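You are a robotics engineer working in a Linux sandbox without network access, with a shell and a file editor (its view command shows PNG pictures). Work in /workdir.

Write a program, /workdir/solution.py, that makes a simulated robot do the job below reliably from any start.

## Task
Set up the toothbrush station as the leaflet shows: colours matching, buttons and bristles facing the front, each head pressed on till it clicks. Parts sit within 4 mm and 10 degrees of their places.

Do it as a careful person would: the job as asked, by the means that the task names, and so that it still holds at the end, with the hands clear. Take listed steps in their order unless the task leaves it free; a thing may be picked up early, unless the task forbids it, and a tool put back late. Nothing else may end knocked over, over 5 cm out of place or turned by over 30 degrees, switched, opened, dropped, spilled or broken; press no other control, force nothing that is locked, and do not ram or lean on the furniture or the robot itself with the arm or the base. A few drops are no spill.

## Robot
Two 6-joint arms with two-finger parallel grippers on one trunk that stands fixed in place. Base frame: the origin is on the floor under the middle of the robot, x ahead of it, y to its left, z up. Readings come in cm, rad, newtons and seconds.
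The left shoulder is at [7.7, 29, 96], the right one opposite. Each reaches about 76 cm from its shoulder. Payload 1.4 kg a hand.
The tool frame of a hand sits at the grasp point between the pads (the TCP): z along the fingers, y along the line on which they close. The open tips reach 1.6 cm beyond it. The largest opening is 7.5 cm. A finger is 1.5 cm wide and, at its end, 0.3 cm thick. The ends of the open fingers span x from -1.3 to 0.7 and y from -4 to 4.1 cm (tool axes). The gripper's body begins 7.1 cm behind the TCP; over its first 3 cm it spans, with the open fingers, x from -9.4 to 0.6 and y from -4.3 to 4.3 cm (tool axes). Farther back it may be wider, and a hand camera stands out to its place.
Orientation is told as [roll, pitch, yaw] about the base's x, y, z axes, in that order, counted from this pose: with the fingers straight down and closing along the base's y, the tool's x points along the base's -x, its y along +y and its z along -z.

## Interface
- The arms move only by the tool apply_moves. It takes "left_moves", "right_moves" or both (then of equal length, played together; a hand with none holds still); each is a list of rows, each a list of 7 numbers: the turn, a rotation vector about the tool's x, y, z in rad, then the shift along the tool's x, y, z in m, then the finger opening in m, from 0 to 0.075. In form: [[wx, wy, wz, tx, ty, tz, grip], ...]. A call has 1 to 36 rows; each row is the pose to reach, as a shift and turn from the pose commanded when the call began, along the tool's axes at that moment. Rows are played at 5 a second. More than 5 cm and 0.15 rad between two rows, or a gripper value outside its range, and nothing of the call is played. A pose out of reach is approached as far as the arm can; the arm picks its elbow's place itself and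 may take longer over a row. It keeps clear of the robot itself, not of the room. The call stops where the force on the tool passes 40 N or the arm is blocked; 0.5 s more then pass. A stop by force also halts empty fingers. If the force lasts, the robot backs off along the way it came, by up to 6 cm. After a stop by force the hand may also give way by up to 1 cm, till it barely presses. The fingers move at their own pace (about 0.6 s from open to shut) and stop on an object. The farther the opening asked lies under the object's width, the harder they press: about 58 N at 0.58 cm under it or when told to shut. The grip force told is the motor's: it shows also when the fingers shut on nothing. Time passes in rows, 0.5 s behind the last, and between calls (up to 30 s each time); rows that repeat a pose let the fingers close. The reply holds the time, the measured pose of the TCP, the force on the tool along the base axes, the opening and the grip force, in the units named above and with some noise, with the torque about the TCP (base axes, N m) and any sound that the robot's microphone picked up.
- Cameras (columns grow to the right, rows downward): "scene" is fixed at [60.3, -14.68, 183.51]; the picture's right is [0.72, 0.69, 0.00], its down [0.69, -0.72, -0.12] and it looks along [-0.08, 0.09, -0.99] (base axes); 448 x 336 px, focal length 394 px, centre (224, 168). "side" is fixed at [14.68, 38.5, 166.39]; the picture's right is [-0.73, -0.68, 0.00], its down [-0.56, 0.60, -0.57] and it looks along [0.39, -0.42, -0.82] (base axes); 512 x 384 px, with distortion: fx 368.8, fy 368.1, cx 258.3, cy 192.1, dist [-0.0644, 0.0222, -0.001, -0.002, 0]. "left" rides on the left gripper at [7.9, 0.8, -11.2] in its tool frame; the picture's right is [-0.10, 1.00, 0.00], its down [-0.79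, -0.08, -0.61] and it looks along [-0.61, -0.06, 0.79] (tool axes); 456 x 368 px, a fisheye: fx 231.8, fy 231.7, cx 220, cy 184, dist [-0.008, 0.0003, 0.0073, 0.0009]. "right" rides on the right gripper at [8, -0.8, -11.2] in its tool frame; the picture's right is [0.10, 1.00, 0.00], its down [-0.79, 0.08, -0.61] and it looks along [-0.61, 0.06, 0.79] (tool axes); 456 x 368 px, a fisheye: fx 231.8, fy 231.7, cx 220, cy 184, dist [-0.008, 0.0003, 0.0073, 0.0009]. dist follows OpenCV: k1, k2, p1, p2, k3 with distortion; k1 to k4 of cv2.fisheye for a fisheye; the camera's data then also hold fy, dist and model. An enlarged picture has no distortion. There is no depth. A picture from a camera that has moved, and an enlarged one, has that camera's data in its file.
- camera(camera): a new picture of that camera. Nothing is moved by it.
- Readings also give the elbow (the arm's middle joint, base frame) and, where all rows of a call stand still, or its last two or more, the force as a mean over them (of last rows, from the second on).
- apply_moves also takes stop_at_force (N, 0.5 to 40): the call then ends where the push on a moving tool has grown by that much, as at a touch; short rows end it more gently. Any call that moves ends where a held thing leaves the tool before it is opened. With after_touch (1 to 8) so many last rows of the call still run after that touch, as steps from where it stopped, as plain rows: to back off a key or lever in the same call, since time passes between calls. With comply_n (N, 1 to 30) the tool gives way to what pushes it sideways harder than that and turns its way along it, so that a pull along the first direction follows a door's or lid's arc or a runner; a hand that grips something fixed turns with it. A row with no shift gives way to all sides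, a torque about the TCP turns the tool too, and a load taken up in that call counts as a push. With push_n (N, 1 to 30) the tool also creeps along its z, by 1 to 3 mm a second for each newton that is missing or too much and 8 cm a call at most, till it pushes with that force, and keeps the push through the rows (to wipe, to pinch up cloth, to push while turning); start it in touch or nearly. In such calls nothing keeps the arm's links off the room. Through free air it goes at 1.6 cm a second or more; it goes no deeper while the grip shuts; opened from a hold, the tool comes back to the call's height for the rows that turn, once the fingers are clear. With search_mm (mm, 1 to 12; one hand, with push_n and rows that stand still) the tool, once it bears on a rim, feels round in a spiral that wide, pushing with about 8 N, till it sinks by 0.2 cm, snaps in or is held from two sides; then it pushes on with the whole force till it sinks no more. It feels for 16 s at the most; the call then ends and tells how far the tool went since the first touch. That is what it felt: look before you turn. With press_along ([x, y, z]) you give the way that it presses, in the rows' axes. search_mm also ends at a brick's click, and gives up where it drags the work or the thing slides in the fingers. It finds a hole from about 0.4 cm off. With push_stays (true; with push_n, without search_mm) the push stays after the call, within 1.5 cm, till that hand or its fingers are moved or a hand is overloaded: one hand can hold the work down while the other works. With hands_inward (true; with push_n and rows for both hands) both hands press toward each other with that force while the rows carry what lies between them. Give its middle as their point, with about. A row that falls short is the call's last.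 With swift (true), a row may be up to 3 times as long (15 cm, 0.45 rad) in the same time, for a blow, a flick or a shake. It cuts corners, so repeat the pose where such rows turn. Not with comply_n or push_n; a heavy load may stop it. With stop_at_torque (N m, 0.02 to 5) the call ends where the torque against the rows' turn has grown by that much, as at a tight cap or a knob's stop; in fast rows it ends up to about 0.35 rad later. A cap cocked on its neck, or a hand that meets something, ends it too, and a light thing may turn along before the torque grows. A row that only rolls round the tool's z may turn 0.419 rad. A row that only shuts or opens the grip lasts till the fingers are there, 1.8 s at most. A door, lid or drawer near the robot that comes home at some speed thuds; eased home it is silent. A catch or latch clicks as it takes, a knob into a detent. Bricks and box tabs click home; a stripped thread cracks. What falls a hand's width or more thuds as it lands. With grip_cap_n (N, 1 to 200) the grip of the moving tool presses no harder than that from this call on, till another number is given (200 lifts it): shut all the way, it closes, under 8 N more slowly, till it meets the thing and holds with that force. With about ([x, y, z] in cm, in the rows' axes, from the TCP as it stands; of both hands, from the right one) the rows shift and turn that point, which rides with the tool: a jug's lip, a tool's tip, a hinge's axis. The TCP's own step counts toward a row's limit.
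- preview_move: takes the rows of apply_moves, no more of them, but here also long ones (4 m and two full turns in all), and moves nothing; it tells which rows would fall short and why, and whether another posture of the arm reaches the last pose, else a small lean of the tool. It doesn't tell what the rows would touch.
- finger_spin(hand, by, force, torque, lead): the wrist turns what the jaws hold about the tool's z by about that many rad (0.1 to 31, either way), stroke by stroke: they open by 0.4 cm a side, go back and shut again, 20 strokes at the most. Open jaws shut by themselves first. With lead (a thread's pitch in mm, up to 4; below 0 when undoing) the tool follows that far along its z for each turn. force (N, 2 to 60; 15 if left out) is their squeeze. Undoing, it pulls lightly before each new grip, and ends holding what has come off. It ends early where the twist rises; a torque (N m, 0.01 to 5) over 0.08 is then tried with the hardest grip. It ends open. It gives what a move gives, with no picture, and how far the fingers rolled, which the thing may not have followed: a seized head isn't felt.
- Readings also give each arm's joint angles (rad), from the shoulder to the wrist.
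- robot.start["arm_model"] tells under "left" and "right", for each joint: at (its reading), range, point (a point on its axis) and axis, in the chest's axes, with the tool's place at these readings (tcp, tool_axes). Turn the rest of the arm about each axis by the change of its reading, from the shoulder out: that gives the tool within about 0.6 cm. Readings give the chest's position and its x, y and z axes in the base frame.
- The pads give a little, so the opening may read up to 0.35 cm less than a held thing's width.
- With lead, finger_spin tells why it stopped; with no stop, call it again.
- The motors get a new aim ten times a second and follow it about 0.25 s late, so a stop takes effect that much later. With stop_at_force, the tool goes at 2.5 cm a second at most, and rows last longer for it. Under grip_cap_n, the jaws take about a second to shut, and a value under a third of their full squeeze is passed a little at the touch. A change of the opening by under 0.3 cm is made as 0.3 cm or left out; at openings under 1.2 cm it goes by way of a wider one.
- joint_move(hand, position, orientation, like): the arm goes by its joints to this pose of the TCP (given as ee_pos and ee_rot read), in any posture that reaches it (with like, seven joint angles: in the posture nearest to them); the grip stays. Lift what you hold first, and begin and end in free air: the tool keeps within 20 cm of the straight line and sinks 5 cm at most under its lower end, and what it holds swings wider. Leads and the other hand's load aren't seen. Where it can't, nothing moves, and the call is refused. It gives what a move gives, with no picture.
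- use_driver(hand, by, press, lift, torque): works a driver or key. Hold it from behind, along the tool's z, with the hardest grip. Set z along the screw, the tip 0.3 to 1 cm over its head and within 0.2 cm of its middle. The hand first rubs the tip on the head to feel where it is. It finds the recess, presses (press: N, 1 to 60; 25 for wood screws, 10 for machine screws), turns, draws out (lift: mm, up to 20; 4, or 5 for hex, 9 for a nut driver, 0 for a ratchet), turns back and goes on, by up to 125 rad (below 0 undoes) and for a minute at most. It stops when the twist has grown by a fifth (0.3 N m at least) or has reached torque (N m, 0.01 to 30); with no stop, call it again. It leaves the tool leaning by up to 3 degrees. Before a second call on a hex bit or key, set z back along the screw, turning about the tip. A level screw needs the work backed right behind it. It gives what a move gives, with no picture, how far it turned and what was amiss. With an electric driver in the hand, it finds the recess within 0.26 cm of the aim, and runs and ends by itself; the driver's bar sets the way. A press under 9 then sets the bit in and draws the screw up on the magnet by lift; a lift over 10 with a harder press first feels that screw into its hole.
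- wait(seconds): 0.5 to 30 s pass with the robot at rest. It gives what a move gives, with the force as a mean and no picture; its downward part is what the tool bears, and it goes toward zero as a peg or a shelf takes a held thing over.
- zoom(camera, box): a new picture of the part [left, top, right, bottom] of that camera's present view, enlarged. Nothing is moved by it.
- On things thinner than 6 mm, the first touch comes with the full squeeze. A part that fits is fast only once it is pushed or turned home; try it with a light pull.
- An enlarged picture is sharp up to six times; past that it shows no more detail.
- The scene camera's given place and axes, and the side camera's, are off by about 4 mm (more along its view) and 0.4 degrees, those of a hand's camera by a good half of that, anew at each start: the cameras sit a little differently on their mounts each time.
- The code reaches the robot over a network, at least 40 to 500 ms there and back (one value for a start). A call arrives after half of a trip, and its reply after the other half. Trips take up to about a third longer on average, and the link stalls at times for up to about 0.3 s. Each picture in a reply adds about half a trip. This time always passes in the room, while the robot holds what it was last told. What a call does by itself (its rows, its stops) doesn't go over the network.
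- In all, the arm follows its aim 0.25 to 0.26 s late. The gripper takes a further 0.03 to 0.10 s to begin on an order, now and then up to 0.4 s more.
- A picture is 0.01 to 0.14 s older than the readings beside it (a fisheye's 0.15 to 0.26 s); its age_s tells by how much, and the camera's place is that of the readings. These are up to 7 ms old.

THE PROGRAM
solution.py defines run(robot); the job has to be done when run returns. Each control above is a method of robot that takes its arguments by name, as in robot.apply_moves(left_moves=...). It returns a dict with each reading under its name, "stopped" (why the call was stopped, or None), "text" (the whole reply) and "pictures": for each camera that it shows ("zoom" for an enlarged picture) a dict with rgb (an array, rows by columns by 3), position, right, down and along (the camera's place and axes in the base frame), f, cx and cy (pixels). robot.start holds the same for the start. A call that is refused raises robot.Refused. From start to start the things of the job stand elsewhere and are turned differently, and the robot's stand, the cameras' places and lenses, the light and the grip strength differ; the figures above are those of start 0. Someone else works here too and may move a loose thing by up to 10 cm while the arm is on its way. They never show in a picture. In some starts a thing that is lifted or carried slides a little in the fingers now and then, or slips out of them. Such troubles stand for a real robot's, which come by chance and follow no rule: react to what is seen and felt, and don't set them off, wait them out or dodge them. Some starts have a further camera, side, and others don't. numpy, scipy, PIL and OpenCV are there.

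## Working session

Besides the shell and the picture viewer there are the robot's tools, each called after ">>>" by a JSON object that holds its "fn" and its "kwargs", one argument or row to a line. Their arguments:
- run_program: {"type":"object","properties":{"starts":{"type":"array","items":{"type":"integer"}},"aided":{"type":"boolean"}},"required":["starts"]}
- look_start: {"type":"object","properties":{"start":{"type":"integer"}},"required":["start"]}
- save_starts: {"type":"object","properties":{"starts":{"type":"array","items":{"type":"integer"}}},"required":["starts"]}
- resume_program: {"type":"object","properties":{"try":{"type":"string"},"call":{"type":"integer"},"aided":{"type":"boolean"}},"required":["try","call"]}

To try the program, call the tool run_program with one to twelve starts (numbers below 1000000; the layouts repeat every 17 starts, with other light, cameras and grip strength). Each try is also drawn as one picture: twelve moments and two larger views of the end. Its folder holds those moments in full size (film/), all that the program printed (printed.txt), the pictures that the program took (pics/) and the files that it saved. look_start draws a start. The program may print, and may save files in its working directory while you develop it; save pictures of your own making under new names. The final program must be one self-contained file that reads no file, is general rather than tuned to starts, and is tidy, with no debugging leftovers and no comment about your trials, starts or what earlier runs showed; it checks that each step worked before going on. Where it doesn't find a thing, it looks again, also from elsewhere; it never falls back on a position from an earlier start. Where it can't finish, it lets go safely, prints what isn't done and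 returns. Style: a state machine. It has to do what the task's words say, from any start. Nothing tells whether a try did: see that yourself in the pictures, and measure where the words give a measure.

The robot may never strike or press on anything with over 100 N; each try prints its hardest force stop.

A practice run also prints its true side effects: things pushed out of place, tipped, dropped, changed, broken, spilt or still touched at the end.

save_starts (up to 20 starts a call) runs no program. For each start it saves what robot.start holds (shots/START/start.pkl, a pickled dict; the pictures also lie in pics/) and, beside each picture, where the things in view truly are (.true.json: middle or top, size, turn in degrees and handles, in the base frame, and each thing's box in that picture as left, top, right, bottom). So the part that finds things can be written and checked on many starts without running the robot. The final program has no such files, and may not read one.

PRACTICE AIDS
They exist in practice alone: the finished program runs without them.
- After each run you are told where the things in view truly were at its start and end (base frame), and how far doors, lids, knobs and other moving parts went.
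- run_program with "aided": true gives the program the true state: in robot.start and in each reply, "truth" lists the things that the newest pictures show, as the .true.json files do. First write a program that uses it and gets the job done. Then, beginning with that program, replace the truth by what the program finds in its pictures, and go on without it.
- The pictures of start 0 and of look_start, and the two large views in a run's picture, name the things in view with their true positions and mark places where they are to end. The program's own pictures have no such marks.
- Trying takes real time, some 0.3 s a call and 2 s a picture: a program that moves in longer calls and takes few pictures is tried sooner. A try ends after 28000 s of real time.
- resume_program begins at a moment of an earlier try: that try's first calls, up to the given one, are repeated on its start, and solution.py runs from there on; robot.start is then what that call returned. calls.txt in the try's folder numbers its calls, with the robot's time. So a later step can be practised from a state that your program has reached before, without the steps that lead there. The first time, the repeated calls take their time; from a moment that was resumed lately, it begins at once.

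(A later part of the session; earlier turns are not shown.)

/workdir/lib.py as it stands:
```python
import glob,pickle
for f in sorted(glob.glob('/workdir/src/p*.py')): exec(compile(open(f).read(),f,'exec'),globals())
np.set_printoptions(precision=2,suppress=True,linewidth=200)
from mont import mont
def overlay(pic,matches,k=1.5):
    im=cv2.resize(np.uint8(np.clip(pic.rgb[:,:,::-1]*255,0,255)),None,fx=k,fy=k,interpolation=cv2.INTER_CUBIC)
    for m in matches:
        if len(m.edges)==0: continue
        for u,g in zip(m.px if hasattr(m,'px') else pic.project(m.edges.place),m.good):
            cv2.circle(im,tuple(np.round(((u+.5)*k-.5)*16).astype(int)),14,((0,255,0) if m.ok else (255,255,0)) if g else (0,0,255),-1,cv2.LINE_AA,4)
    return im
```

```bash
cd /workdir && cat src/p8*.py src/p9*.py
```

```text
# ------------------------------------------------------------------ scouting

# Views that take in the table: the point looked at (from the station, y toward the arm's own
# side) and the way the camera looks.
ROUND = [((0, 8), (0.6, -0.3, -0.7)), ((0, 24), (0.3, 0.1, -0.9)), ((0, 16), (0.4, -0.7, -0.6)),
         ((-12, 22), (0.2, -0.3, -0.9)), ((6, 24), (0.8, 0.2, -0.6))]
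HEADROOM = 12.0
VOXEL = 0.6


class Scout(Rig):
    """Finds the station, the board, the leaflet and the parts."""

    def __init__(self, robot):
        super().__init__(robot)
        self.album, self.spots, self.mirages = [], None, {}
        self.rng = np.random.default_rng(0)
        lowest = min(arm.hand().p[2] for arm in self.arms.values())
        self.world.put(Body("table", "table", []), None, Pose((lowest - 15) * EZ), spread(0, 0))

    def level(self):
        return self.world.pose("table").p[2]

    def field(self, arm):
        """Points that span the useful part of a hand camera's view."""
        return self.world.eye(arm).out(np.transpose(combinations((-16, 16), (-15, 3), (15,))))

    def sight_fingers(self, arm):
        """Learns how a camera sits on its hand from where it shows the fingers."""
        fingers = Body("fingers", "fingers", fingers_shape(arm.opening))
        picture = self.look(arm, arm.hand().out(np.transpose(combinations((-3, 1), (-5, 5), (-1, 2.5)))))
        self.world.put(fingers, arm.side, Pose(), spread(0.03, 0.1))
        match = self.world.measure(picture, arm, "fingers")
        self.world.forget("fingers")
        return match.clear

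    # ---- the station

    def station_guesses(self, picture):
        """Poses and socket colours of the station: wherever three coloured rims lie in a row."""
        blobs = [[cv2.minAreaRect(outline)[:2] + (colour,) for outline in cv2.findContours(
            np.uint8(picture.match(colour) > 0.5), cv2.RETR_EXTERNAL, cv2.CHAIN_APPROX_NONE)[0]
            if len(outline) >= 20] for colour in COLOURS]
        eye = picture.eye.p
        for triple in itertools.product(*blobs):
            pixels, sizes, colours = zip(*triple)
            at = picture.on_level(pixels, eye[2] - 1)
            order = np.argsort(-at[:, 1])
            at = eye + (at[order] - eye) * norm(SOCKETS[0] - SOCKETS[2]) / max(norm(at[order[0]] - at[order[2]]), 1e-6)
            widths = np.max(sizes, 1)[order] * picture.eye.into(at)[:, 2] / picture.f
            if norm(at[1] - at.mean(0)) < 0.5 and (abs(widths - 3.8) < 1.3).all():
                R = yawed(heading(at[0] - at[2]) - 90)
                yield Pose(at.mean(0) - R @ SOCKETS[1], R), [colours[k] for k in order]

    def sight_station(self, arm, picture):
        """Measures the station where it is expected, or else wherever the picture shows it."""
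        world = self.world
        known = "station" in world.bodies
        if known and world.doubt("station", arm.side, world.middle("station")) < 0.8:
            if self.measure(arm, picture, ["station"])[0].ok:
                return True
        guesses = [(Body("station", "station", station_shape(colours), colours), pose)
                   for pose, colours in self.station_guesses(picture)][:6]
        former = world.bodies.pop("station") if known and not world.parts() else None
        matches = [world.match(picture, body, pose, spread(0.6, 4)) for body, pose in guesses]
        if former:
            world.bodies["station"] = former
        good = [k for k, match in enumerate(matches) if match.clear]
        if not good:
            return False
        best = max(good, key=lambda k: matches[k].merit)
        if not known:
            self.set_up(*guesses[best])
        elif norm(matches[best].middle.p - world.middle("station")) > 1 + 4 * world.doubt(
                "station", arm.side, world.middle("station")):
            world.loosen("station", spread([8, 8, 0], [0, 0, 20]))
        world.absorb(picture, arm, "station", matches[best])
        self.measure(arm, picture, ["board"])
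        return True

    def set_up(self, station, pose):
        """Begins the world with the station, and the board and the table under it."""
        world, rise = self.world, (STATION_HEIGHT + BOARD_HEIGHT) * EZ
        world.put(world.bodies["table"], None, Pose(pose.p * EZ - rise), spread([0, 0, 4], 0.03))
        world.put(station, "table", Pose(square_to(pose.p, EZ) + rise, pose.R),
                  spread([5, 5, 0.02], [0.05, 0.05, 8]))
        world.put(Body("board", "board", board_shape()), "station", Pose(-STATION_HEIGHT * EZ),
                  spread([1.5, 1.5, 0.01], [0.02, 0.02, 3]))
        world.hand_over("board", "table")
        station.sure = world.bodies["board"].sure = True

    def find_station(self):
        """Has each arm look over the table, from one high place after another, till it sees the station."""
        for arm in self.arms.values():
            self.park(self.planner.other(arm))
            for pitch, yaw, y in ((25, -10, 14), (40, -25, 22), (45, 0, 10), (30, 20, 16)):
                self.travel(arm, arm.solve(Pose([36, arm.sign * y, 104], aim(pitch, arm.sign * yaw))))
                if self.sight_fingers(arm) & self.sight_station(arm, self.look(arm, self.field(arm))):
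                    break
        return "station" in self.world.bodies

    # ---- pictures of the table

    def photograph(self, arm, target, way, distance=32):
        """Adds a wide and a narrow picture of a place, taken looking this way, to the album."""
        other, way = self.planner.other(arm), unit(way)
        self.park(other)
        if self.view(arm, star(target, 1), distance, lambda ways: 3 * norm(ways - way), list(self.world.bodies),
                     self.level() + HEADROOM):
            for points in (self.field(arm), star(target, 15)):
                picture = self.look(arm, points)
                self.sight_station(arm, picture)
                picture.arm, picture.q = arm, arm.q
                picture.open = self.uncovered(picture, self.arms.values(), list(self.world.bodies))
                self.album.append(picture)

    def go_round(self, jitter=0.0):
        """Fills the album with views of the whole table."""
        self.album = []
        for arm in reversed(self.arms.values()):
            for (x, y), way in ROUND:
                target = self.world.pose("station").out([x, arm.sign * y, -STATION_HEIGHT])
                self.photograph(arm, target + self.rng.normal(size=3) * (25, 25, 0) * jitter,
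                                np.multiply(way, (1, arm.sign, 1)) + self.rng.normal(size=3) * jitter)

    def go_about(self, place):
        """Fills the album with views of one place."""
        self.album = []
        place = np.r_[place[:2], self.level()]
        for arm in sorted(self.arms.values(), key=lambda arm: arm.sign * place[1]):
            for way in ((0.3, -0.6, -0.8), (0.6, 0.3, -0.8)):
                self.photograph(arm, place, np.multiply(way, (1, arm.sign, 1)))

    def uncovered(self, picture, arms, but):
        """A mask of the pixels in which neither these arms nor known things hide the table."""
        u, v = np.meshgrid(*[(np.arange(76) + 0.5) * size / 76 - 0.5 for size in picture.size])
        way = picture.rays(np.c_[u.ravel(), v.ravel()])
        ends = picture.eye.p + along((picture.eye.p[2] - self.level()) / np.maximum(-way[:, 2], 0.2), way)
        covered = self.world.hidden(ends, picture.eye.p, but, arms).reshape(u.shape)
        return cv2.resize(np.float32(~ndimage.binary_dilation(covered)), tuple(picture.size))

    def likeness(self, colour):
        """A function that tells how well points have this colour wherever the album shows them."""
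        layers = []
        for picture in self.album:
            picture.eye = picture.arm.frames(picture.q)[0] @ picture.arm.eye_in_hand()
            shown = picture.open * self.uncovered(picture, [], ["station", "board"])
            shown[[0, -1]] = shown[:, [0, -1]] = 0
            weight = shown * np.float32(np.sqrt(picture.f / 300))
            layers.append((picture, np.dstack([weight * picture.match(colour), weight])))

        def judge(points):
            flat = points.reshape(-1, 3)
            rows = np.float32(np.pad(flat, ((0, -len(flat) % 500), (0, 0)))).reshape(-1, 500, 3)
            total = sum(picture.sample(layer, picture.quick_pixels(rows)) for picture, layer in layers)
            return (total[..., 0] / (total[..., 1] + 0.5)).ravel()[:len(flat)].reshape(points.shape[:-1])
        return judge

    # ---- the room

    def map_table(self):
        """Finds the leaflet, and the spots where a part can be put down."""
        world, wood, board = self.world, self.likeness("wood"), self.world.pose("board")
        x, y, yaw = combinations(np.arange(11, 36, 0.7), np.arange(-35, 36, 1.0), np.arange(-30, 31, 2.0))
        tried = board @ Pose(np.c_[x, y, 0 * x - BOARD_HEIGHT], yawed(yaw))
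        before = [(-0.8, y, 0) for y in range(-20, 21, 8)] + [(1.5, y, 0) for y in (-22.5, 22.5)]
        behind = [(0.8, y, 0) for y in range(-20, 21, 8)] + [(1.5, y, 0) for y in (-20, 20)]
        score = wood(tried.out(before)).mean(1) - wood(tried.out(behind)).mean(1)
        if score.max() > 0.4:
            pose = world.pose("table").inverse() @ tried[score.argmax()] @ Pose(R=LEAFLET_LEAN)
            world.put(Body("leaflet", "leaflet", leaflet_shape()), "table", pose, spread(0, 0))
        x, y = np.meshgrid(np.arange(-40, 15, 1.5), np.arange(-60, 61, 1.5))
        on_board = (abs(x) < BOARD_HALF[0]) & (abs(y) < BOARD_HALF[1])
        by_board = (abs(x) < BOARD_HALF[0] + 2) & (abs(y) < BOARD_HALF[1] + 2)
        points = board.out(np.dstack([x, y, np.where(on_board, 0, -BOARD_HEIGHT)]))
        firm = ndimage.binary_fill_holes(by_board | (wood(points) > 0.3))
        self.spots = board.into(points[ndimage.binary_erosion(firm, np.ones((11, 11))) | on_board])

    def free_spots(self):
        return self.world.pose("board").out(self.spots)

    # ---- parts

    def spot(self, body):
        """Puts a part where the album shows it best, as a guess. False if it shows it nowhere."""
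        world, judge = self.world, self.likeness("cream" if body.colour == "pale" else body.colour)
        grid = np.stack(np.meshgrid(np.arange(17, 85, VOXEL), np.arange(-SIDE_ROOM, SIDE_ROOM, VOXEL),
                                    self.level() + np.arange(0.5, 8, 0.9), indexing="ij"), -1)
        filled, span = judge(grid), int((WIDTH[body.kind] + 4) / VOXEL)
        lumps = np.maximum(filled - ndimage.uniform_filter(filled, (span, span, 1)) - 0.15, 0).ravel() ** 3
        if lumps.sum() == 0:
            return False
        seeds = grid.reshape(-1, 3)[self.rng.choice(len(lumps), 12000, p=lumps / lumps.sum())]
        inner, outer = (np.vstack(points) - body.middle for points in
                        zip(*[part.probes(body.colour) for part in body.shape if isinstance(part, Lathe)]))
        outer = outer[shape_distance(body, outer + body.middle) > 0.5]
        tilt = self.rng.choice([0, 0, 90, 90, 90, np.nan], len(seeds))
        leaning = np.isnan(tilt)
        tilt[leaning] = self.rng.uniform(0, 180, leaning.sum())
        angles = np.c_[self.rng.uniform(0, 360, len(seeds)), tilt, self.rng.uniform(0, 360, len(seeds))]
        state = np.c_[seeds - turned(self.attitude(angles), inner[self.rng.integers(len(inner), size=len(seeds))]),
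                      angles, leaning]
        for count, shift in ((400, 0.6), (200, 0.4), (100, 0.25), (50, 0.15), (1, 0)):
            poses = Pose(state[:, :3], self.attitude(state[:, 3:6]))
            inside = poses.out(inner)
            score = judge(inside).mean(1) - 0.8 * judge(poses.out(outer)).mean(1) - 0.03 * state[:, 6]
            score -= 0.2 * ramp(inside[..., 2].min(1) - self.level(), 5.5, 7)
            score -= (self.planner.room_gaps(inside[:, ::3], 0, ["board"]) < -0.3).mean(1)
            for mirage in self.mirages.get(body.name, ()):
                score -= 0.3 * (norm(poses.p - mirage) < 2)
            best = np.argsort(-score)[:count]
            state = np.repeat(state[best], 12, 0)
            steps = self.rng.normal(size=state.shape) * shift * (1, 1, 1, 12, 12, 40, 0)
            steps[::12], steps[:, 4] = 0, steps[:, 4] * state[:, 6]
            state += steps
        if score.max() < 0.18:
            return False
        pose = self.right_way_up(body, poses[best[0]] @ Pose(-body.middle))
        cov = spread(0.3, 0) + spread(0, [8 if state[0, 6] else 3, 3, 3], yawed(state[0, 3] + 90))
        cov += spread(0, [0, 0, 60 * (body.kind in FACED)], pose.R)
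        body.sure = False
        world.put(body, "table", world.pose("table").inverse() @ pose, cov)
        return True

    @staticmethod
    def attitude(angles):
        """Rotations from (bearing, tilt, spin about the own axis), in degrees."""
        return yawed(angles[:, 0]) @ turn(along(np.radians(angles[:, 1]), EY)) @ yawed(angles[:, 2])

    def right_way_up(self, body, pose):
        """Of a part with two like ends, the top is the upper one; or, if it lies, the one away from the board."""
        away = np.sign(self.world.pose("board").into(pose.out(body.middle))[0]) * self.world.pose("board").R[:, 0]
        alike = body.kind in ("ring", "timer")
        return pose @ body.flip() if alike and pose.axis @ (EZ + 0.5 * away) < 0 else pose

    def examine(self, name, views=3):
        """Looks at a part closely, from several sides if need be. It is sure once it was seen
        clearly, and is known well enough to be taken or judged. Returns whether it was there."""
        world, body = self.world, self.world.bodies[name]
        arms = sorted(self.arms.values(), key=lambda arm: -arm.sign * world.middle(name)[1])
        ways, seen, missed = [], 0, 0
        for arm in [arms[0]] + ([arms[0], arms[1]] * views)[:views - 1]:
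            pose = world.pose(name)
            face = pose.R[:, 0] if body.kind in FACED else unit(EX - EZ)

            def cost_of_way(way):
                return (5 * (way[:, 2] + 0.95 - 0.25 * abs(pose.axis[2])) ** 2 - 0.5 * way @ face + (way @ pose.axis) ** 2
                        + sum(3 * ramp(angle_between(way, old), 60, 0) for old in ways))
            self.park(self.planner.other(arm))
            if not self.view(arm, pose.out(body.skin[::7]), 22, cost_of_way, [name, body.parent, "station", "board"],
                             self.level() + HEADROOM):
                continue
            ways.append(world.middle(name) - world.eye(arm).p)
            match, = self.see(arm, [name], 2.5)
            seen, missed = seen + match.clear, missed + match.absent
            body.sure = seen > 0
            if missed or (seen and self.known(body)):
                break
        body.sure = seen > 0 and not missed
        return body.sure

    def known(self, body):
        doubts = self.world.turn_doubt(body.name)
        return (self.world.doubt(body.name, "station", self.world.middle(body.name)) < 0.25
                and doubts[:2].max() < 3 and (body.kind not in FACED or doubts[2] < 3))

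# ------------------------------------------------------------------ handling

GRIP_FORCE = {"handle": 35, "ring": 12, "head": 50, "timer": 20, "beaker": 20}
PRESS_FORCE = 32
STEP = 0.2


class Worker(Scout):
    """Takes parts, fits them and lets them go."""

    def __init__(self, robot):
        super().__init__(robot)
        self.doubted = set()

    def take(self, arm, body, grasp):
        """Shuts the fingers on a part. grasp is the hand's pose in the part's axes."""
        def hand(back=0.0):
            return self.world.pose(body.name) @ grasp @ Pose(-back * EZ)
        planned = hand()
        self.park(self.planner.other(arm))
        self.travel(arm, arm.joints_for(hand(BACK_OFF)), WIDTH[body.kind] + HOLDS[body.kind][3])
        self.confirm(arm, body, body.name not in self.doubted)
        change = planned.to(hand())
        if norm(change[:3]) > 1.2 or norm(change[3:]) > 0.25:
            raise Setback("the %s has shifted" % body.name)
        self.glide(arm, hand(BACK_OFF - 1))
        self.glide(arm, hand(), stop_at_force=18)
        self.confirm(arm, body, False)
        self.settle(arm, hand(), 0.08, 3)
        self.set_grip(arm, 0.0, GRIP_FORCE[body.kind])
        if not self.grips(arm, body):
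            body.sure = False
            self.set_grip(arm, WIDTH[body.kind] + HOLDS[body.kind][3])
            raise Setback("the fingers did not shut on the %s" % body.name)
        self.doubted.discard(body.name)
        self.attach(arm, body)

    def confirm(self, arm, body, plainly):
        """Checks that a part is still there, or, if it need not show plainly, that it may be."""
        match, = self.see(arm, [body.name], 1.5)
        if match.absent or (plainly and not match.ok):
            body.sure = False
            self.doubted.add(body.name)
            raise Setback("the %s is not where it was" % body.name)

    @staticmethod
    def grips(arm, body):
        return -0.7 < arm.opening - WIDTH[body.kind] < 0.3

    def attach(self, arm, body):
        """The fingers have shut on a part: it rides with the hand, centred between them."""
        world = self.world
        world.hand_over(body.name, arm.side)
        world.loosen(body.name, spread([0.05, 0.3, 0.05], [2, 1.0, 2]) + spread(0, [0, 0, 3], body.local.R))
        ends = np.array([-1, 1]) * max(body.middle[2], 1.5)

        def model():
            points = body.local.out(body.middle + along(ends, EZ))
            A = np.zeros((2, len(world.cov)))
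            A[:, world.slots[body.name]] = [lever(points.mean(0), point)[1] for point in points]
            return points[:, 1], A
        world.update(model, np.eye(2) / 0.03 ** 2, np.zeros(2))

    @staticmethod
    def holding(body, pose, height=0.0):
        """The hand's pose that has a held part this high above a pose."""
        return pose.shifted(height * EZ) @ body.local.inverse()

    def offset(self, body, pose):
        return self.world.pose(body.name).p - pose.p

    def watch(self, arm, point, names):
        """Has the other hand's camera look at a point across this hand's line of sight."""
        sight = unit(square_to(point - self.world.eye(arm).p, EZ))
        return self.view(self.planner.other(arm), star(point, 0.7), 17,
                         lambda way: 2 * (way @ sight) ** 2 + 4 * (way[:, 2] + 0.55) ** 2, names)

    def nudge(self, arm, hand, **how):
        return self.play(arm, np.tile(arm.joints_for(hand), (2, 1)), **how)

    def aim_down(self, arm, body, seat, mouth):
        """Brings a held part to just above the mouth over its seat. It comes from above each
        time, since the joints' friction is then the same and can be made up for."""
        for attempt in range(5):
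            if attempt:
                self.nudge(arm, self.holding(body, seat, mouth + 5 * STEP), free=False)
            for height in mouth + STEP * np.arange(4, 0, -1):
                self.nudge(arm, self.holding(body, seat, height))
            if norm(self.offset(body, seat)[:2]) < 0.08 + 0.02 * attempt:
                break

    def lower(self, arm, body, seat, mouth, last):
        """Lowers a held part until it bears on something or is at the height last above its seat,
        and steers it till it is past the mouth. Returns the height that it has come to."""
        height = reached = self.offset(body, seat)[2]
        while height > last and reached - height < 0.4:
            guided = reached < mouth - 0.3
            height = max(height - STEP * (1.5 if guided else 1), last)
            self.nudge(arm, self.holding(body, seat, height), free=False)
            reached = self.offset(body, seat)[2]
            if not guided and reached - height < STEP:
                arm.bias += 0.4 * (arm.joints_for(self.holding(body, seat, reached)) - arm.q)
        return reached

    def push_home(self, arm, body, seat):
        """Pushes a held part straight down, ever harder, then eases off. Returns whether it clicked."""
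        unloaded, clicked = arm.bias.copy(), False
        for _ in range(25):
            height = self.offset(body, seat)[2]
            there, below = (self.holding(body, seat, height - down) for down in (0, 0.25))
            arm.bias += arm.joints_for(below) - 0.2 * arm.joints_for(there) - 0.8 * arm.q
            clicked = "click" in self.nudge(arm, there, free=False)["text"]
            if clicked or arm.force[2] > PRESS_FORCE or height < -0.6:
                break
        there = self.holding(body, seat, self.offset(body, seat)[2])
        for bias in np.linspace(arm.bias, unloaded, 4)[1:]:
            arm.bias = bias
            self.nudge(arm, there, free=False)
        return clicked

    def let_go(self, arm, body, parent, pose, cov):
        """Opens the fingers, where the part will come to rest at this pose, and backs away."""
        self.nudge(arm, arm.hand(), free=False)
        self.set_grip(arm, WIDTH[body.kind] + RELEASE)
        self.world.put(body, parent, self.world.pose(parent).inverse() @ pose, cov)
        self.glide(arm, arm.hand() @ Pose(-BACK_OFF * EZ))

    def put_down(self, arm, body, stage):
        """Puts a held part down at a free pose on the table or the board."""
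        world = self.world
        self.park(self.planner.other(arm))
        self.travel(arm, arm.joints_for(self.holding(body, stage, LIFT)))
        self.see(arm, [body.name], 4.0)
        self.glide(arm, self.holding(body, stage, 0.9), 0.6)
        self.lower(arm, body, stage, 0.0, -0.5)
        rest = stage.shifted(square_to(self.offset(body, stage), EZ))
        rolls = spread(0, [0, 0, 20 * (stage.axis[2] < 0.5)], stage.R)
        self.let_go(arm, body, "table", rest, spread([0.4, 0.4, 0.05], [1, 1, 3]) + rolls)
        body.sure = False

    def withdraw(self, arm):
        """Takes the hand out of a tight place: upward with a part, else rather backward."""
        hand, load = arm.hand(), self.planner.load(arm)
        ways = [EZ] if load else [-hand.axis, unit(EZ - hand.axis), EZ]
        paths = [arm.joints_for(line(hand, hand.shifted(BACK_OFF * way), 1.0)) for way in ways]
        paths = [path for path in paths if arm.leeway(path).min() > 0]
        rooms = [min(self.planner.room(arm, path, arm.opening, passing=True).min(), 0.3) for path in paths]
        if paths and hand.p[2] < self.level() + 26:
            self.follow(arm, paths[int(np.argmax(rooms))], 0.7)
```

```bash
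cd /workdir && cat src/pa*.py; cat dev.py build.py replay.py r1.py ed.py
```

```text
# ---------------------------------------------------------------------- task

HOVER = 1.3
RETRY_OFFSETS = [(0, 0, 0), (0, 0, 0), (0.15, 0, 0), (-0.15, 0, 0), (0, 0.15, 0), (0, -0.15, 0)]
MOST_TRIES, MOST_SEARCHES, MOST_SETBACKS = 10, 10, 40


class State(enum.Enum):
    SURVEY = enum.auto()
    CHOOSE = enum.auto()
    SEARCH = enum.auto()
    PLAN = enum.auto()
    FETCH = enum.auto()
    STAGE = enum.auto()
    CARRY = enum.auto()
    ALIGN = enum.auto()
    INSERT = enum.auto()
    PRESS = enum.auto()
    RELEASE = enum.auto()
    REVIEW = enum.auto()
    RECOVER = enum.auto()
    FINISH = enum.auto()
    END = enum.auto()


class Job:
    """A part and its seat, a point in the axes of its base. The part is free of the base from the
    height clear above the seat, and is guided by it below the height mouth."""

    def __init__(self, name, kind, colour, base, seat, clear, mouth):
        self.part = Body(name, kind, PART_SHAPES[kind](colour), colour)
        self.name, self.kind, self.base, self.seat = name, kind, base, seat
        self.clear, self.mouth = clear, mouth
        self.turn_cost = np.where((YAWS == 0) | (kind not in FACED), 0,
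                                  6 + 0.05 * abs(YAWS) if kind == "handle" else np.inf)
        self.tries = self.searches = 0
        self.clicked, self.last_seen = False, None


def leaflet_steps(socket_colours):
    """The jobs in the leaflet's order: handles, rings, heads, timer, beaker."""
    def in_station(name, kind, colour, hole):
        return Job(name, kind, colour, "station", hole - WELL_DEPTH * EZ, WELL_DEPTH + 0.1, WELL_DEPTH + 0.1)

    def on_handle(kind, own_colour, colour, seat, mouth):
        return Job("%s for the %s handle" % (kind, colour), kind, own_colour, colour + " handle", seat * EZ,
                   SHAFT_TIP - seat, mouth - seat)
    return [[in_station(c + " handle", "handle", c, hole) for c, hole in zip(socket_colours, SOCKETS)],
            [on_handle("ring", c, c, SHOULDER, COLLAR_TOP) for c in socket_colours],
            [on_handle("head", "pale", c, COLLAR_TOP, SHAFT_TIP) for c in socket_colours],
            [in_station("timer", "timer", "purple", WELLS["timer"])],
            [in_station("beaker", "beaker", "blue", WELLS["beaker"])]]


class Task(Worker):
    """The state machine. Each state is a method that returns the next state; a setback in any
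    of them leads to RECOVER."""

    def __init__(self, robot):
        super().__init__(robot)
        self.steps, self.jobs, self.reviewed = [], [], False
        self.job = self.arm = self.grasp = self.stopover = None
        self.yaw, self.cameras, self.misses = 0, [], 0

    def run(self):
        state, setbacks = State.SURVEY, 0
        while state is not State.END:
            try:
                state = getattr(self, state.name.lower())()
            except Setback as setback:
                print("Setback:", setback)
                setbacks += 1
                state = (State.RECOVER if setbacks < MOST_SETBACKS
                         else State.FINISH if setbacks < MOST_SETBACKS + 3 else State.END)
        left = [job.name for job in self.jobs if not self.done(job)] if self.jobs else ["everything"]
        print("Not done: " + ", ".join(left) if left else "The station is set up.")

    # ---- how things stand

    def goal(self, job, yaw=0.0):
        return Pose(self.world.pose(job.base).out(job.seat), self.world.pose("station").R @ yawed(yaw))

    def found(self, job):
        return job.name in self.world.bodies and job.part.sure

    def misfit(self, job):
        """How far (cm) a part's foot is beside and above its seat, and its tilt and turn (degrees)."""
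        miss = self.goal(job).inverse() @ self.world.pose(job.name)
        return (norm(miss.p[:2]), miss.p[2], angle_between(miss.axis, EZ),
                abs(heading(miss.R[:, 0])) * (job.kind in FACED))

    def done(self, job):
        if not self.found(job) or job.part.parent != job.base or (job.kind == "head" and not job.clicked):
            return False
        beside, above, tilt, turned_by = self.misfit(job)
        return np.hypot(beside, above) < 0.3 and tilt < 7 and turned_by < 6

    def engaged(self, job):
        """Whether a part is in its socket or on its shaft, and needs no more than a small turn."""
        beside, above, tilt, turned_by = self.misfit(job)
        return beside < 0.35 and above < job.mouth - 0.4 and tilt < 12 and turned_by < 20

    def lose(self, job):
        job.last_seen, job.clicked = self.world.middle(job.name), False
        self.world.forget(job.name)

    # ---- finding

    def survey(self):
        if not self.find_station():
            return State.FINISH
        self.go_round()
        self.map_table()
        self.steps = leaflet_steps(self.world.bodies["station"].colour)
        self.jobs = sum(self.steps, [])
        for job in sorted(self.jobs, key=lambda job: -WIDTH[job.kind]):
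            self.spot(job.part)
        return State.CHOOSE

    def choose(self):
        for self.arm in self.arms.values():
            load = self.planner.load(self.arm)
            if load:
                self.job = next(job for job in self.jobs if job.part is load)
                return State.CARRY if self.job in self.due() and self.grips(self.arm, load) else State.STAGE
        lacking = [job for job in self.jobs if not self.found(job)]
        if lacking:
            self.job = min(lacking, key=lambda job: job.name not in self.world.bodies)
            return State.SEARCH
        return State.PLAN if self.due() else State.FINISH if self.reviewed else State.REVIEW

    def due(self):
        """The open jobs of the first step that is not done."""
        for step in self.steps:
            if not all(self.done(job) for job in step):
                return [job for job in step if not self.done(job) and job.base in self.world.bodies]
        return []

    def search(self):
        """Makes sure of a part. If it is not where it seemed, looks about for it."""
        job, world = self.job, self.world
        if job.name in world.bodies:
            if self.examine(job.name):
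                job.searches = 0
                self.mirages.pop(job.name, None)
                return State.CHOOSE
            self.mirages.setdefault(job.name, []).append(world.middle(job.name))
            self.lose(job)
        job.searches += 1
        if job.searches > MOST_SEARCHES:
            return State.FINISH
        if job.searches % 2 or not self.album:
            if job.last_seen is not None and job.searches % 4 == 1:
                self.go_about(job.last_seen)
            else:
                self.go_round(0.02 * job.searches)
        self.spot(job.part)
        return State.CHOOSE

    # ---- moving a part

    def plan(self):
        """Chooses the next move: straight to a seat, by way of the table, or of a part in the way."""
        world, due = self.world, sorted(self.due(), key=lambda job: self.world.middle(job.name)[0] // 4)
        moves = []
        for job in due:
            move = self.planner.transfer(job.part, self.goal(job), job.turn_cost, self.free_spots(), job.clear + HOVER)
            moves += [(job, move)] if move else []
            if move and move[2] is None:
                break
        if not moves:
            due[0].tries += 1
            moves = self.clearing_moves(due[0]) if due[0].tries > 2 else []
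        if moves:
            self.job, (self.arm, self.grasp, self.stopover) = moves[-1]
            self.job.tries += 1
        if any(job.tries > MOST_TRIES for job in self.jobs):
            return State.FINISH
        return State.FETCH if moves else State.PLAN

    def clearing_moves(self, job):
        """A move that takes the nearest loose part out of the way of a job, as a list."""
        place, spots = self.world.middle(job.name), self.free_spots()
        loose = [other for other in self.jobs if other is not job and other.base == "station" and not self.done(other)]
        for other in sorted(loose, key=lambda other: norm(self.world.middle(other.name) - place)):
            if norm(self.world.middle(other.name) - place) < 20:
                move = self.planner.transfer(other.part, self.goal(other), other.turn_cost,
                                             spots[norm(spots - place) > 22], other.clear + HOVER, aside=True)
                if move:
                    return [(other, move)]
        return []

    def fetch(self):
        job, arm = self.job, self.arm
        self.album, self.reviewed, self.misses = [], False, 0
        in_place = self.stopover is None and job.part.parent == job.base and self.engaged(job)
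        self.take(arm, job.part, self.grasp)
        if in_place:
            self.yaw, self.cameras = self.present_yaw(job) * (job.kind not in FACED), [arm]
            self.glide(arm, self.holding(job.part, self.goal(job, self.yaw), self.misfit(job)[1] + 0.1), 0.4)
            return State.INSERT
        job.clicked = False
        self.glide(arm, arm.hand().shifted(LIFT * EZ), 0.7)
        self.see(arm, [job.name])
        if not self.grips(arm, job.part):
            raise Setback("the %s has slipped" % job.name)
        return State.CARRY if self.stopover is None else State.STAGE

    def present_yaw(self, job):
        return heading(self.goal(job).R.T @ self.world.pose(job.name).R[:, 0])

    def stage(self):
        stopover, self.stopover = self.stopover, None
        if stopover is None:
            stopover = self.planner.resting_place(self.arm, self.job.part, self.free_spots())
        if stopover is None:
            raise Setback("there is no place for the %s" % self.job.name)
        self.put_down(self.arm, self.job.part, stopover)
        return State.CHOOSE

    def carry(self):
        """Brings the part above its seat, and the other hand's camera to watch."""
        job, arm = self.job, self.arm
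        costs = job.turn_cost + self.planner.stance_cost(
            arm, job.part, self.holding(job.part, self.goal(job, YAWS)), WIDTH[job.kind] + RELEASE, job.clear + HOVER)
        if self.misses >= len(RETRY_OFFSETS) or not np.isfinite(costs).any():
            return State.STAGE
        self.yaw = YAWS[costs.argmin()]
        self.travel(arm, arm.joints_for(self.holding(job.part, self.goal(job, self.yaw), job.clear + HOVER)))
        watched = self.watch(arm, self.goal(job).p + (job.clear + 0.5) * EZ, [job.name, job.base])
        self.cameras = [arm] + [self.planner.other(arm)] * watched
        return State.ALIGN

    def sight(self):
        """Measures the part and its base with the cameras at hand. Returns the part's matches."""
        job, world = self.job, self.world
        points = np.vstack([star(self.goal(job).p + job.mouth * EZ, 3), world.pose(job.name).out(job.part.skin)])
        return [self.see(arm, [job.name, job.base], 0.5, points)[0] for arm in self.cameras]

    def align(self):
        job, arm = self.job, self.arm
        for _ in range(4):
            before = self.holding(job.part, self.goal(job, self.yaw), job.clear + HOVER - 0.3)
            matches = self.sight()
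            after = self.holding(job.part, self.goal(job, self.yaw), job.clear + HOVER - 0.3)
            if not self.grips(arm, job.part) or job.base not in self.world.bodies:
                raise Setback("the %s has slipped" % job.name)
            steady = norm(before.to(after)[:3]) < 0.15 and norm(arm.hand().to(after)[:3]) < 0.4
            if steady and any(match.ok for match in matches):
                return State.INSERT
            self.glide(arm, after, 0.5)
        self.misses += 1
        return State.INSERT if any(match.ok for match in matches) else State.CARRY

    def insert(self):
        job, arm = self.job, self.arm
        seat = self.goal(job, self.yaw).shifted(RETRY_OFFSETS[self.misses % len(RETRY_OFFSETS)])
        if not self.engaged(job):
            if job.clear > job.mouth:
                self.glide(arm, self.holding(job.part, seat, job.mouth + 1.0), 0.4)
            self.aim_down(arm, job.part, seat, job.mouth)
        height = self.lower(arm, job.part, seat, job.mouth, -0.1)
        if job.kind == "head" and height < job.mouth - 0.6:
            return State.PRESS
        if height < 0.5:
            return State.RELEASE
        self.misses += 1
        self.glide(arm, self.holding(job.part, seat, job.clear + HOVER), 0.4)
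        self.unsettle(job.base)
        return State.ALIGN if self.misses < len(RETRY_OFFSETS) else State.STAGE

    def unsettle(self, base):
        """A handle that was touched may have moved in its socket."""
        if base != "station":
            self.world.loosen(base, spread([0.06, 0.06, 0], [0.2, 0.2, 1.5]))

    def press(self):
        job = self.job
        job.clicked |= self.push_home(self.arm, job.part, self.goal(job))
        return State.RELEASE

    def release(self):
        """Lets the part go on its seat, and looks how it sits."""
        job, part = self.job, self.job.part
        rest = self.goal(job, self.present_yaw(job))
        if job.kind == "head":
            rest = rest.shifted(self.misfit(job)[1] * EZ)
        play = 0.08 if job.base == "station" else 0.03
        self.let_go(self.arm, part, job.base, rest, spread([play, play, 0.08], [0.5, 0.5, 2.5]))
        self.unsettle(job.base)
        part.sure = any(match.ok for match in self.sight()) and part.sure
        return State.CHOOSE

    # ---- ending

    def review(self):
        """Looks at every part once more."""
        for job in self.jobs:
            self.examine(job.name)
        self.reviewed = True
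        return State.CHOOSE

    def recover(self):
        """Sees what the hands still hold, and takes them clear."""
        self.stopover = None
        for arm in self.arms.values():
            self.stay(arm, 4)
            load = self.planner.load(arm)
            if load and arm.opening < 0.3:
                self.lose(next(job for job in self.jobs if job.part is load))
            if "station" in self.world.bodies:
                self.withdraw(arm)
            if arm.opening < 0.3:
                self.set_grip(arm, 2.0)
        return State.CHOOSE if self.jobs else State.SURVEY

    def finish(self):
        """Puts down what is still held, and takes the hands away."""
        for arm in self.arms.values():
            load = self.planner.load(arm)
            place = load and self.planner.resting_place(arm, load, self.free_spots())
            if place:
                self.put_down(arm, load, place)
            self.park(arm)
        return State.END


def run(robot):
    Task(robot).run()

import pickle,time,traceback
np.set_printoptions(precision=2,suppress=True,linewidth=250)
LOG=open('log.txt','w'); STATE={'call':0,'pic':0,'truth':None,'t0':time.time(),'data':None,'M':{}}
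def say(*a): print(*a,file=LOG,flush=True)
def short(n):
    w=n.split(); return w[0]+'-'+w[3][0] if len(w)>3 else w[0][0]+'H' if len(w)==2 else n
class Tap:
    def __init__(s,r): s.r=r; s.start=r.start; s.Refused=r.Refused
    def __getattr__(s,k):
        def f(**kw):
            r=getattr(s.r,k)(**kw); STATE['call']+=1
            if 'truth' in r and r.get('pictures'): STATE['truth']=r['truth']
            if k=='zoom': STATE['data']=r['pictures']['zoom']
            if k in('apply_moves','wait'):
                h='left' if 'left_moves' in kw else 'right'; rows=kw.get(h+'_moves',[[0]*7])
                extra={a:b for a,b in r.items() if not a.startswith(('left_','right_','chest','stopped in')) and 'allow a turn' not in a and a not in('t','text','pictures','stopped','truth')}
                say('  #%d t%.0f %s n%d d%.2f g%.2f'%(STATE['call'],r['t'],h[0],len(rows),100*norm(np.array(rows[-1][3:6])),100*rows[-1][6]),{a:b for a,b in kw.items() if 'moves' not in a} or '',np.array(r[h+'_ee_pos']),'F',np.array(r[h+'_force']),'op',r[h+'_opening'],r[h+'_grasp_force'],('STOP '+r['stopped'][:75]) if r['stopped'] else '',extra or '',('TEXT '+r['text'][-200:].replace('\n',' | ')) if 'click' in r['text'] or 'thud' in r['text'] else '')
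            return r
        return f
def snapshot(W):
    return dict(arms={h:(a.q.copy(),a.errors.copy(),a.opening) for h,a in W.arms.items()},cov=W.cov.astype(np.float32),slots=dict(W.slots),bodies=[(b.name,b.kind,b.colour,b.parent,b.local.p.copy(),b.local.R.copy(),b.sure) for b in W.bodies.values()])
_wm=World.measure
def _measure(self,picture,arm,name,*a,**k):
    e=self.eye(arm); m=_wm(self,picture,arm,name,*a,**k); name=='fingers' and say('fingers',arm.side,'%.2f/%.1f/%d'%(m.quality,m.surprise,len(m.edges)),(arm.eye_in_hand()@arm.mount.inverse()).p); e2=picture.eye; picture.eye=e
    if len(m.edges): m.px=picture.project(m.edges.place)
    picture.eye=e2; STATE['M'][name]=m; return m
World.measure=_measure
_look=Rig.look
def _l(self,arm,points):
    p=_look(self,arm,points); STATE['pic']+=1; p.number=STATE['pic']
    d={k:v for k,v in STATE['data'].items() if k!='rgb'}
    pickle.dump((arm.side,STATE['call'],d,snapshot(self.world),STATE['truth']),open('s%03d.pkl'%p.number,'wb')); cv2.imwrite('s%03d.png'%p.number,STATE['data']['rgb'][:,:,::-1])
    return p
Rig.look=_l
_rm=Rig.measure
def _m(self,arm,p,names,*a,**k):
    W=self.world; before=arm.hand(); mid={n:W.middle(n)-W.pose('station').p for n in names if n in W.bodies and 'station' in W.bodies}
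    STATE['M']=M={}; out=_rm(self,arm,p,names,*a,**k); d=before.to(arm.hand())
    say('v%03d #%d'%(p.number,STATE['call']),arm.side[0],'f%d'%p.f,'hand %.2f %.2f'%(norm(d[:3]),np.degrees(norm(d[3:]))),' '.join('%s%s:%.2f/%.0f/%d'%('*'*(n in names),short(n),m.quality,m.surprise,len(m.edges)) for n,m in M.items() if len(m.edges) or n in names),' '.join('%s d%s'%(short(n),10*(W.middle(n)-W.pose('station').p-c)) for n,c in mid.items() if n in W.bodies and n not in('station','board')))
    im=cv2.resize(np.uint8(np.clip(p.rgb[:,:,::-1]*255,0,255)),None,fx=1.5,fy=1.5,interpolation=cv2.INTER_CUBIC)
    for m in M.values():
        for u,g in zip(getattr(m,'px',()),m.good):
            cv2.circle(im,tuple(np.round(((u+.5)*1.5-.5)*16).astype(int)),16,((0,255,0) if m.ok else (255,255,0)) if g else (0,0,255),-1,cv2.LINE_AA,4)
    cv2.imwrite('v%03d.jpg'%p.number,im); return out
Rig.measure=_m
_send=Rig.send; FORCES=[]
def _s(self,arm,rows,**how):
    cmd=arm.solve(arm.chain(arm.told)[0]@rows[-1]); r=_send(self,arm,rows,**how); h=arm.side
    FORCES.append((STATE['call'],h,cmd,arm.q.copy(),r[h+'_force'],r.get(h+'_mean force'),r[h+'_torque'],r['stopped'])); return r
Rig.send=_s
def _wrap(name):
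    f=getattr(Task,name)
    def g(self):
        say('== %s'%name.upper(),'#%d'%STATE['call'],short(self.job.name) if self.job and name not in('choose','plan','review','finish') else '','cpu%.0f real%.0f'%(time.process_time(),time.time()-STATE['t0'])) if name!='choose' else 0
        try: r=f(self)
        except Setback as e: say('!!!! SETBACK',e); raise
        W=self.world; j=self.job
        if name=='plan' and r is State.FETCH:
            G=self.grasp; say('   plan',short(j.name),self.arm.side,'h%.1f p%.0f y%.0f'%(G.p[2],np.degrees(np.arctan2(norm(G.axis[:2]),-G.axis[2])),heading(G.R[:,1])-90),self.stopover and (self.stopover.p,self.stopover.axis))
        if name in('survey','search'):
            for b in W.parts():
                if name=='survey' or b is j.part: say('   ',short(b.name),b.sure,W.middle(b.name),W.pose(b.name).axis,W.pose(b.name).R[:,0])
        if name=='survey':
            for n in('table','station','board','leaflet'):
                if n in W.bodies: say('   ',n,W.pose(n).p,heading(W.pose(n).R[:,1])-90)
        if name in('align','insert','press','release') and j.name in W.bodies: say('   misfit',np.array(self.misfit(j)),10*self.offset(j.part,self.goal(j)),'doubt %.2f'%(10*W.doubt(j.name,j.base,W.pose(j.name).p)),j.clicked,j.part.sure)
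        if name=='fetch': say('   held',(j.part.local.inverse()).p,'planned',self.grasp.p,np.degrees(self.grasp.to(j.part.local.inverse())[3:]))
        if name=='review':
            for j in self.jobs: say('   ',short(j.name),self.done(j),j.name in W.bodies and np.array(self.misfit(j)))
        return r
    setattr(Task,name,g)
for _st in State:
    if _st is not State.END: _wrap(_st.name.lower())
_nudge=Worker.nudge
def _n(self,arm,hand,**how):
    r=_nudge(self,arm,hand,**how); b=self.planner.load(arm)
    if b: say('      off',10*(self.world.pose(b.name).p-(hand@b.local).p),'rot',np.degrees(hand.to(arm.hand())[3:]))
    return r
Worker.nudge=_n
_run=run
def run(robot):
    pickle.dump(dict(robot.start),open('start.pkl','wb'))
    try: _run(Tap(robot))
    except Exception: say(traceback.format_exc()); raise
    finally: pickle.dump(FORCES,open('forces.pkl','wb')); say('real',time.time()-STATE['t0'],'cpu',time.process_time())
import sys,glob
files=sorted(glob.glob('/workdir/src/p*.py'))+sys.argv[1:]
open('/workdir/solution.py','w').write(''.join(open(f).read().rstrip('\n')+'\n\n' for f in files).rstrip('\n')+'\n')
from lib import *
SHAPES=dict(PART_SHAPES,station=station_shape,board=lambda c:board_shape(),table=lambda c:[],leaflet=lambda c:leaflet_shape())
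STARTS={}
def folder(run):
    a=str(run).split(':'); return glob.glob('/workdir/runs/%03d_start%s'%(int(a[0]),a[1] if len(a)>1 else '*'))[0]
def load(run,n):
    d=folder(run)
    if d not in STARTS: STARTS[d]=pickle.load(open(d+'/start.pkl','rb'))
    side,call,data,snap,truth=pickle.load(open(d+'/s%03d.pkl'%n,'rb'))
    data['rgb']=cv2.imread(d+'/s%03d.png'%n)[:,:,::-1].copy()
    arms={h:Arm(STARTS[d],h) for h in('left','right')}; W=World(arms)
    for h,(q,e,o) in snap['arms'].items(): arms[h].q,arms[h].errors,arms[h].opening=q,e,o; arms[h].grip=o
    c=snap['cov'].astype(float); W.cov=(c+c.T)/2; W.slots=snap['slots']
    for name,kind,colour,parent,p,R,sure in snap['bodies']:
        b=Body(name,kind,SHAPES[kind](colour),colour); b.parent,b.local=parent,Pose(p,R); b.sure=sure; W.bodies[name]=b
    return W,arms[side],data,truth
class Fake:
    class Refused(Exception): pass
    def __init__(s,start): s.start=start
def task_of(run,n):
    W,arm,data,_=load(run,n); d=folder(run)
    T=Task(Fake(STARTS[d])); T.world=W; T.arms=W.arms; T.planner=Planner(W)
    p=Picture(data,arm.gains); p.eye=W.eye(arm); return T,arm,p
from seq import *
run=int(sys.argv[1]); ims=[]; d=glob.glob('/workdir/runs/%03d_*'%run)[0]
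stars={int(l[1:4]):re.findall(r'\*([\w-]+):',l) for l in open(d+'/log.txt') if re.match(r'v\d\d\d',l)}
_wm=World.measure
def _measure(self,picture,arm,name,*a,**k):
    e=self.eye(arm); c=self.middle(name); m=_wm(self,picture,arm,name,*a,**k); e2=picture.eye; picture.eye=e
    if len(m.edges): m.px=picture.project(m.edges.place); M[name]=m; m.d=10*(self.middle(name)-c)
    picture.eye=e2; return m
World.measure=_measure
for n in map(int,sys.argv[2:]):
    T,arm,p=task_of(run,n); M={}; names=[k for k in T.world.bodies if short(k) in stars.get(n,[])]
    T.measure(arm,p,names)
    print(n,' '.join('%s%s:%.2f/%.0f/%d%s'%('*'*(k in names),short(k),m.quality,m.surprise,len(m.edges),m.d if k in names else '') for k,m in M.items())); ims.append(overlay(p,M.values(),1.3))
mont(ims,'tmp/m.png',3)
def sub(f,a,b):
    import glob
    f=glob.glob('/workdir/src/%s*.py'%f)[0] if len(f)==2 else f
    s=open(f).read(); assert s.count(a)==1,(f,s.count(a),a); open(f,'w').write(s.replace(a,b))
```

```bash
cd /workdir && grep -n "== " runs/018_start9/log.txt | sed -n 1,200p | awk '{printf "%s ", $0; if (NR%4==0) print ""}' | cut -c1-220; cat k2.py | head -60
```

```text
1:== SURVEY #0  cpu1 real0 56:== SEARCH #39 tH cpu32 real58 60:== SEARCH #41 pH cpu35 real68 64:== SEARCH #43 yH cpu38 real72 
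68:== SEARCH #45 ring-t cpu41 real77 73:== SEARCH #48 ring-p cpu42 real82 77:== SEARCH #50 ring-y cpu42 real84 81:== SEARCH #52 head-t cpu43 real87 
85:== SEARCH #54 head-p cpu46 real91 91:== SEARCH #58 head-y cpu49 real99 97:== SEARCH #62 timer cpu53 real107 101:== SEARCH #64 beaker cpu53 real109 
105:== PLAN #66  cpu54 real111 107:== FETCH #66 tH cpu59 real116 121:== CARRY #78 tH cpu61 real128 124:== ALIGN #80 tH cpu65 real138 
131:== INSERT #85 tH cpu67 real144 161:== RELEASE #99 tH cpu67 real154 169:== PLAN #104  cpu68 real159 171:== FETCH #104 pH cpu70 real160 
183:== CARRY #114 pH cpu74 real178 187:== ALIGN #117 pH cpu80 real196 194:== INSERT #122 pH cpu82 real202 217:== ALIGN #133 pH cpu82 real212 
221:== INSERT #135 pH cpu83 real214 269:== RELEASE #158 pH cpu83 real232 277:== PLAN #163  cpu84 real237 279:== FETCH #163 yH cpu85 real238 
291:== CARRY #173 yH cpu88 real252 294:== ALIGN #175 yH cpu93 real266 298:== INSERT #177 yH cpu94 real268 338:== RELEASE #196 yH cpu94 real283 
346:== PLAN #201  cpu95 real287 348:== FETCH #201 ring-t cpu96 real289 362:== CARRY #213 ring-t cpu98 real301 365:== ALIGN #215 ring-t cpu99 real308 
372:== INSERT #220 ring-t cpu102 real316 394:== ALIGN #231 ring-t cpu102 real327 398:== INSERT #233 ring-t cpu103 real330 421:== RELEASE #244 ring-t cpu103 real339 
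429:== PLAN #249  cpu105 real344 431:== FETCH #249 ring-y cpu105 real345 445:== CARRY #261 ring-y cpu107 real355 448:== ALIGN #263 ring-y cpu107 real359 
452:== INSERT #265 ring-y cpu108 real362 503:== RELEASE #290 ring-y cpu108 real377 511:== PLAN #295  cpu109 real382 513:== FETCH #295 ring-p cpu110 real383 
527:== CARRY #307 ring-p cpu111 real392 530:== ALIGN #309 ring-p cpu111 real396 537:== INSERT #314 ring-p cpu113 real402 558:== RELEASE #324 ring-p cpu113 real408 
566:== PLAN #329  cpu114 real413 568:== FETCH #329 head-t cpu117 real416 581:== CARRY #340 head-t cpu119 real428 584:== ALIGN #342 head-t cpu119 real435 
591:== INSERT #347 head-t cpu122 real443 614:== ALIGN #358 head-t cpu122 real454 618:== INSERT #360 head-t cpu123 real458 640:== PRESS #370 head-t cpu123 real468 
698:== RELEASE #398 head-t cpu124 real500 706:== PLAN #403  cpu125 real506 708:== FETCH #403 head-t cpu126 real507 721:== INSERT #414 head-t cpu128 real519 
757:== PRESS #431 head-t cpu128 real538 789:== RELEASE #446 head-t cpu128 real561 796:== PLAN #450  cpu129 real567 798:== FETCH #450 head-t cpu130 real568 
810:== INSERT #460 head-t cpu132 real579 814:== PRESS #461 head-t cpu132 real581 844:== RELEASE #475 head-t cpu132 real601 851:== PLAN #479  cpu133 real607 
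853:== FETCH #479 head-t cpu134 real608 865:== INSERT #489 head-t cpu136 real618 869:== PRESS #490 head-t cpu136 real620 899:== RELEASE #504 head-t cpu136 real641 
906:== PLAN #508  cpu137 real647 908:== FETCH #508 head-t cpu138 real648 920:== INSERT #518 head-t cpu139 real658 926:== PRESS #520 head-t cpu139 real660 
954:== RELEASE #533 head-t cpu139 real679 961:== PLAN #537  cpu140 real683 963:== FETCH #537 tH cpu142 real685 967:== RECOVER #539 tH cpu146 real692 
971:== SEARCH #542 head-t cpu146 real695 975:== PLAN #544  cpu150 real701 977:== FETCH #544 tH cpu152 real703 982:== RECOVER #547 tH cpu155 real712 
986:== PLAN #550  cpu155 real714 988:== FETCH #550 head-t cpu156 real716 993:== RECOVER #553 head-t cpu159 real722 997:== PLAN #556  cpu159 real725 
999:== FETCH #556 head-t cpu160 real726 1003:== RECOVER #558 head-t cpu161 real731 1007:== PLAN #561  cpu162 real734 1009:== FETCH #561 head-t cpu163 real735 
1022:== CARRY #572 head-t cpu165 real749 1025:== ALIGN #574 head-t cpu165 real763 1035:== INSERT #582 head-t cpu175 real786 1073:== PRESS #600 head-t cpu175 real806 
1109:== RELEASE #617 head-t cpu175 real830 1117:== PLAN #622  cpu177 real837 1119:== FETCH #622 head-t cpu179 real838 1130:== INSERT #631 head-t cpu180 real850 
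1134:== PRESS #632 head-t cpu180 real851 1160:== RELEASE #644 head-t cpu180 real865 1167:== PLAN #648  cpu183 real870 1169:== FETCH #648 head-p cpu186 real874 
1177:== RECOVER #654 head-p cpu189 real883 1181:== PLAN #657  cpu189 real885 1183:== FETCH #657 head-p cpu193 real888 1196:== CARRY #668 head-p cpu196 real900 
1199:== ALIGN #670 head-p cpu197 real907 1206:== INSERT #675 head-p cpu200 real916 1228:== PRESS #685 head-p cpu200 real927 1272:== RELEASE #706 head-p cpu200 real952 
1280:== PLAN #711  cpu202 real959 1282:== FETCH #711 head-p cpu206 real964 1290:== FINISH #717  cpu210 real973 
from replay import *
F=pickle.load(open(folder('18:9')+'/forces.pkl','rb')); st=pickle.load(open(folder('18:9')+'/start.pkl','rb')); A={h:Arm(st,h) for h in('left','right')}
for lo,hi in((371,395),(432,444),(461,472),(490,501),(520,530),(601,614),(686,703)):
    X=[];Y=[]
    for c,h,cmd,q,f,mf,t,stop in F:
        if lo<=c<=hi:
            tool,pts,ax=A[h].chain(q); J=np.vstack([cross(ax,tool.p-pts).T/100,ax.T]); X.append(J.T@np.r_[f,t]); Y.append(np.degrees(q-cmd)); fz=f[2]; Jz=J[2]
    X,Y=np.array(X),np.array(Y); print(lo,h,'tau',X[-1],'dq',Y[-1],'slope deg/Nm',np.array([np.polyfit(X[:,k],Y[:,k],1)[0] for k in range(6)]),'Jz',Jz,'F',fz)
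```

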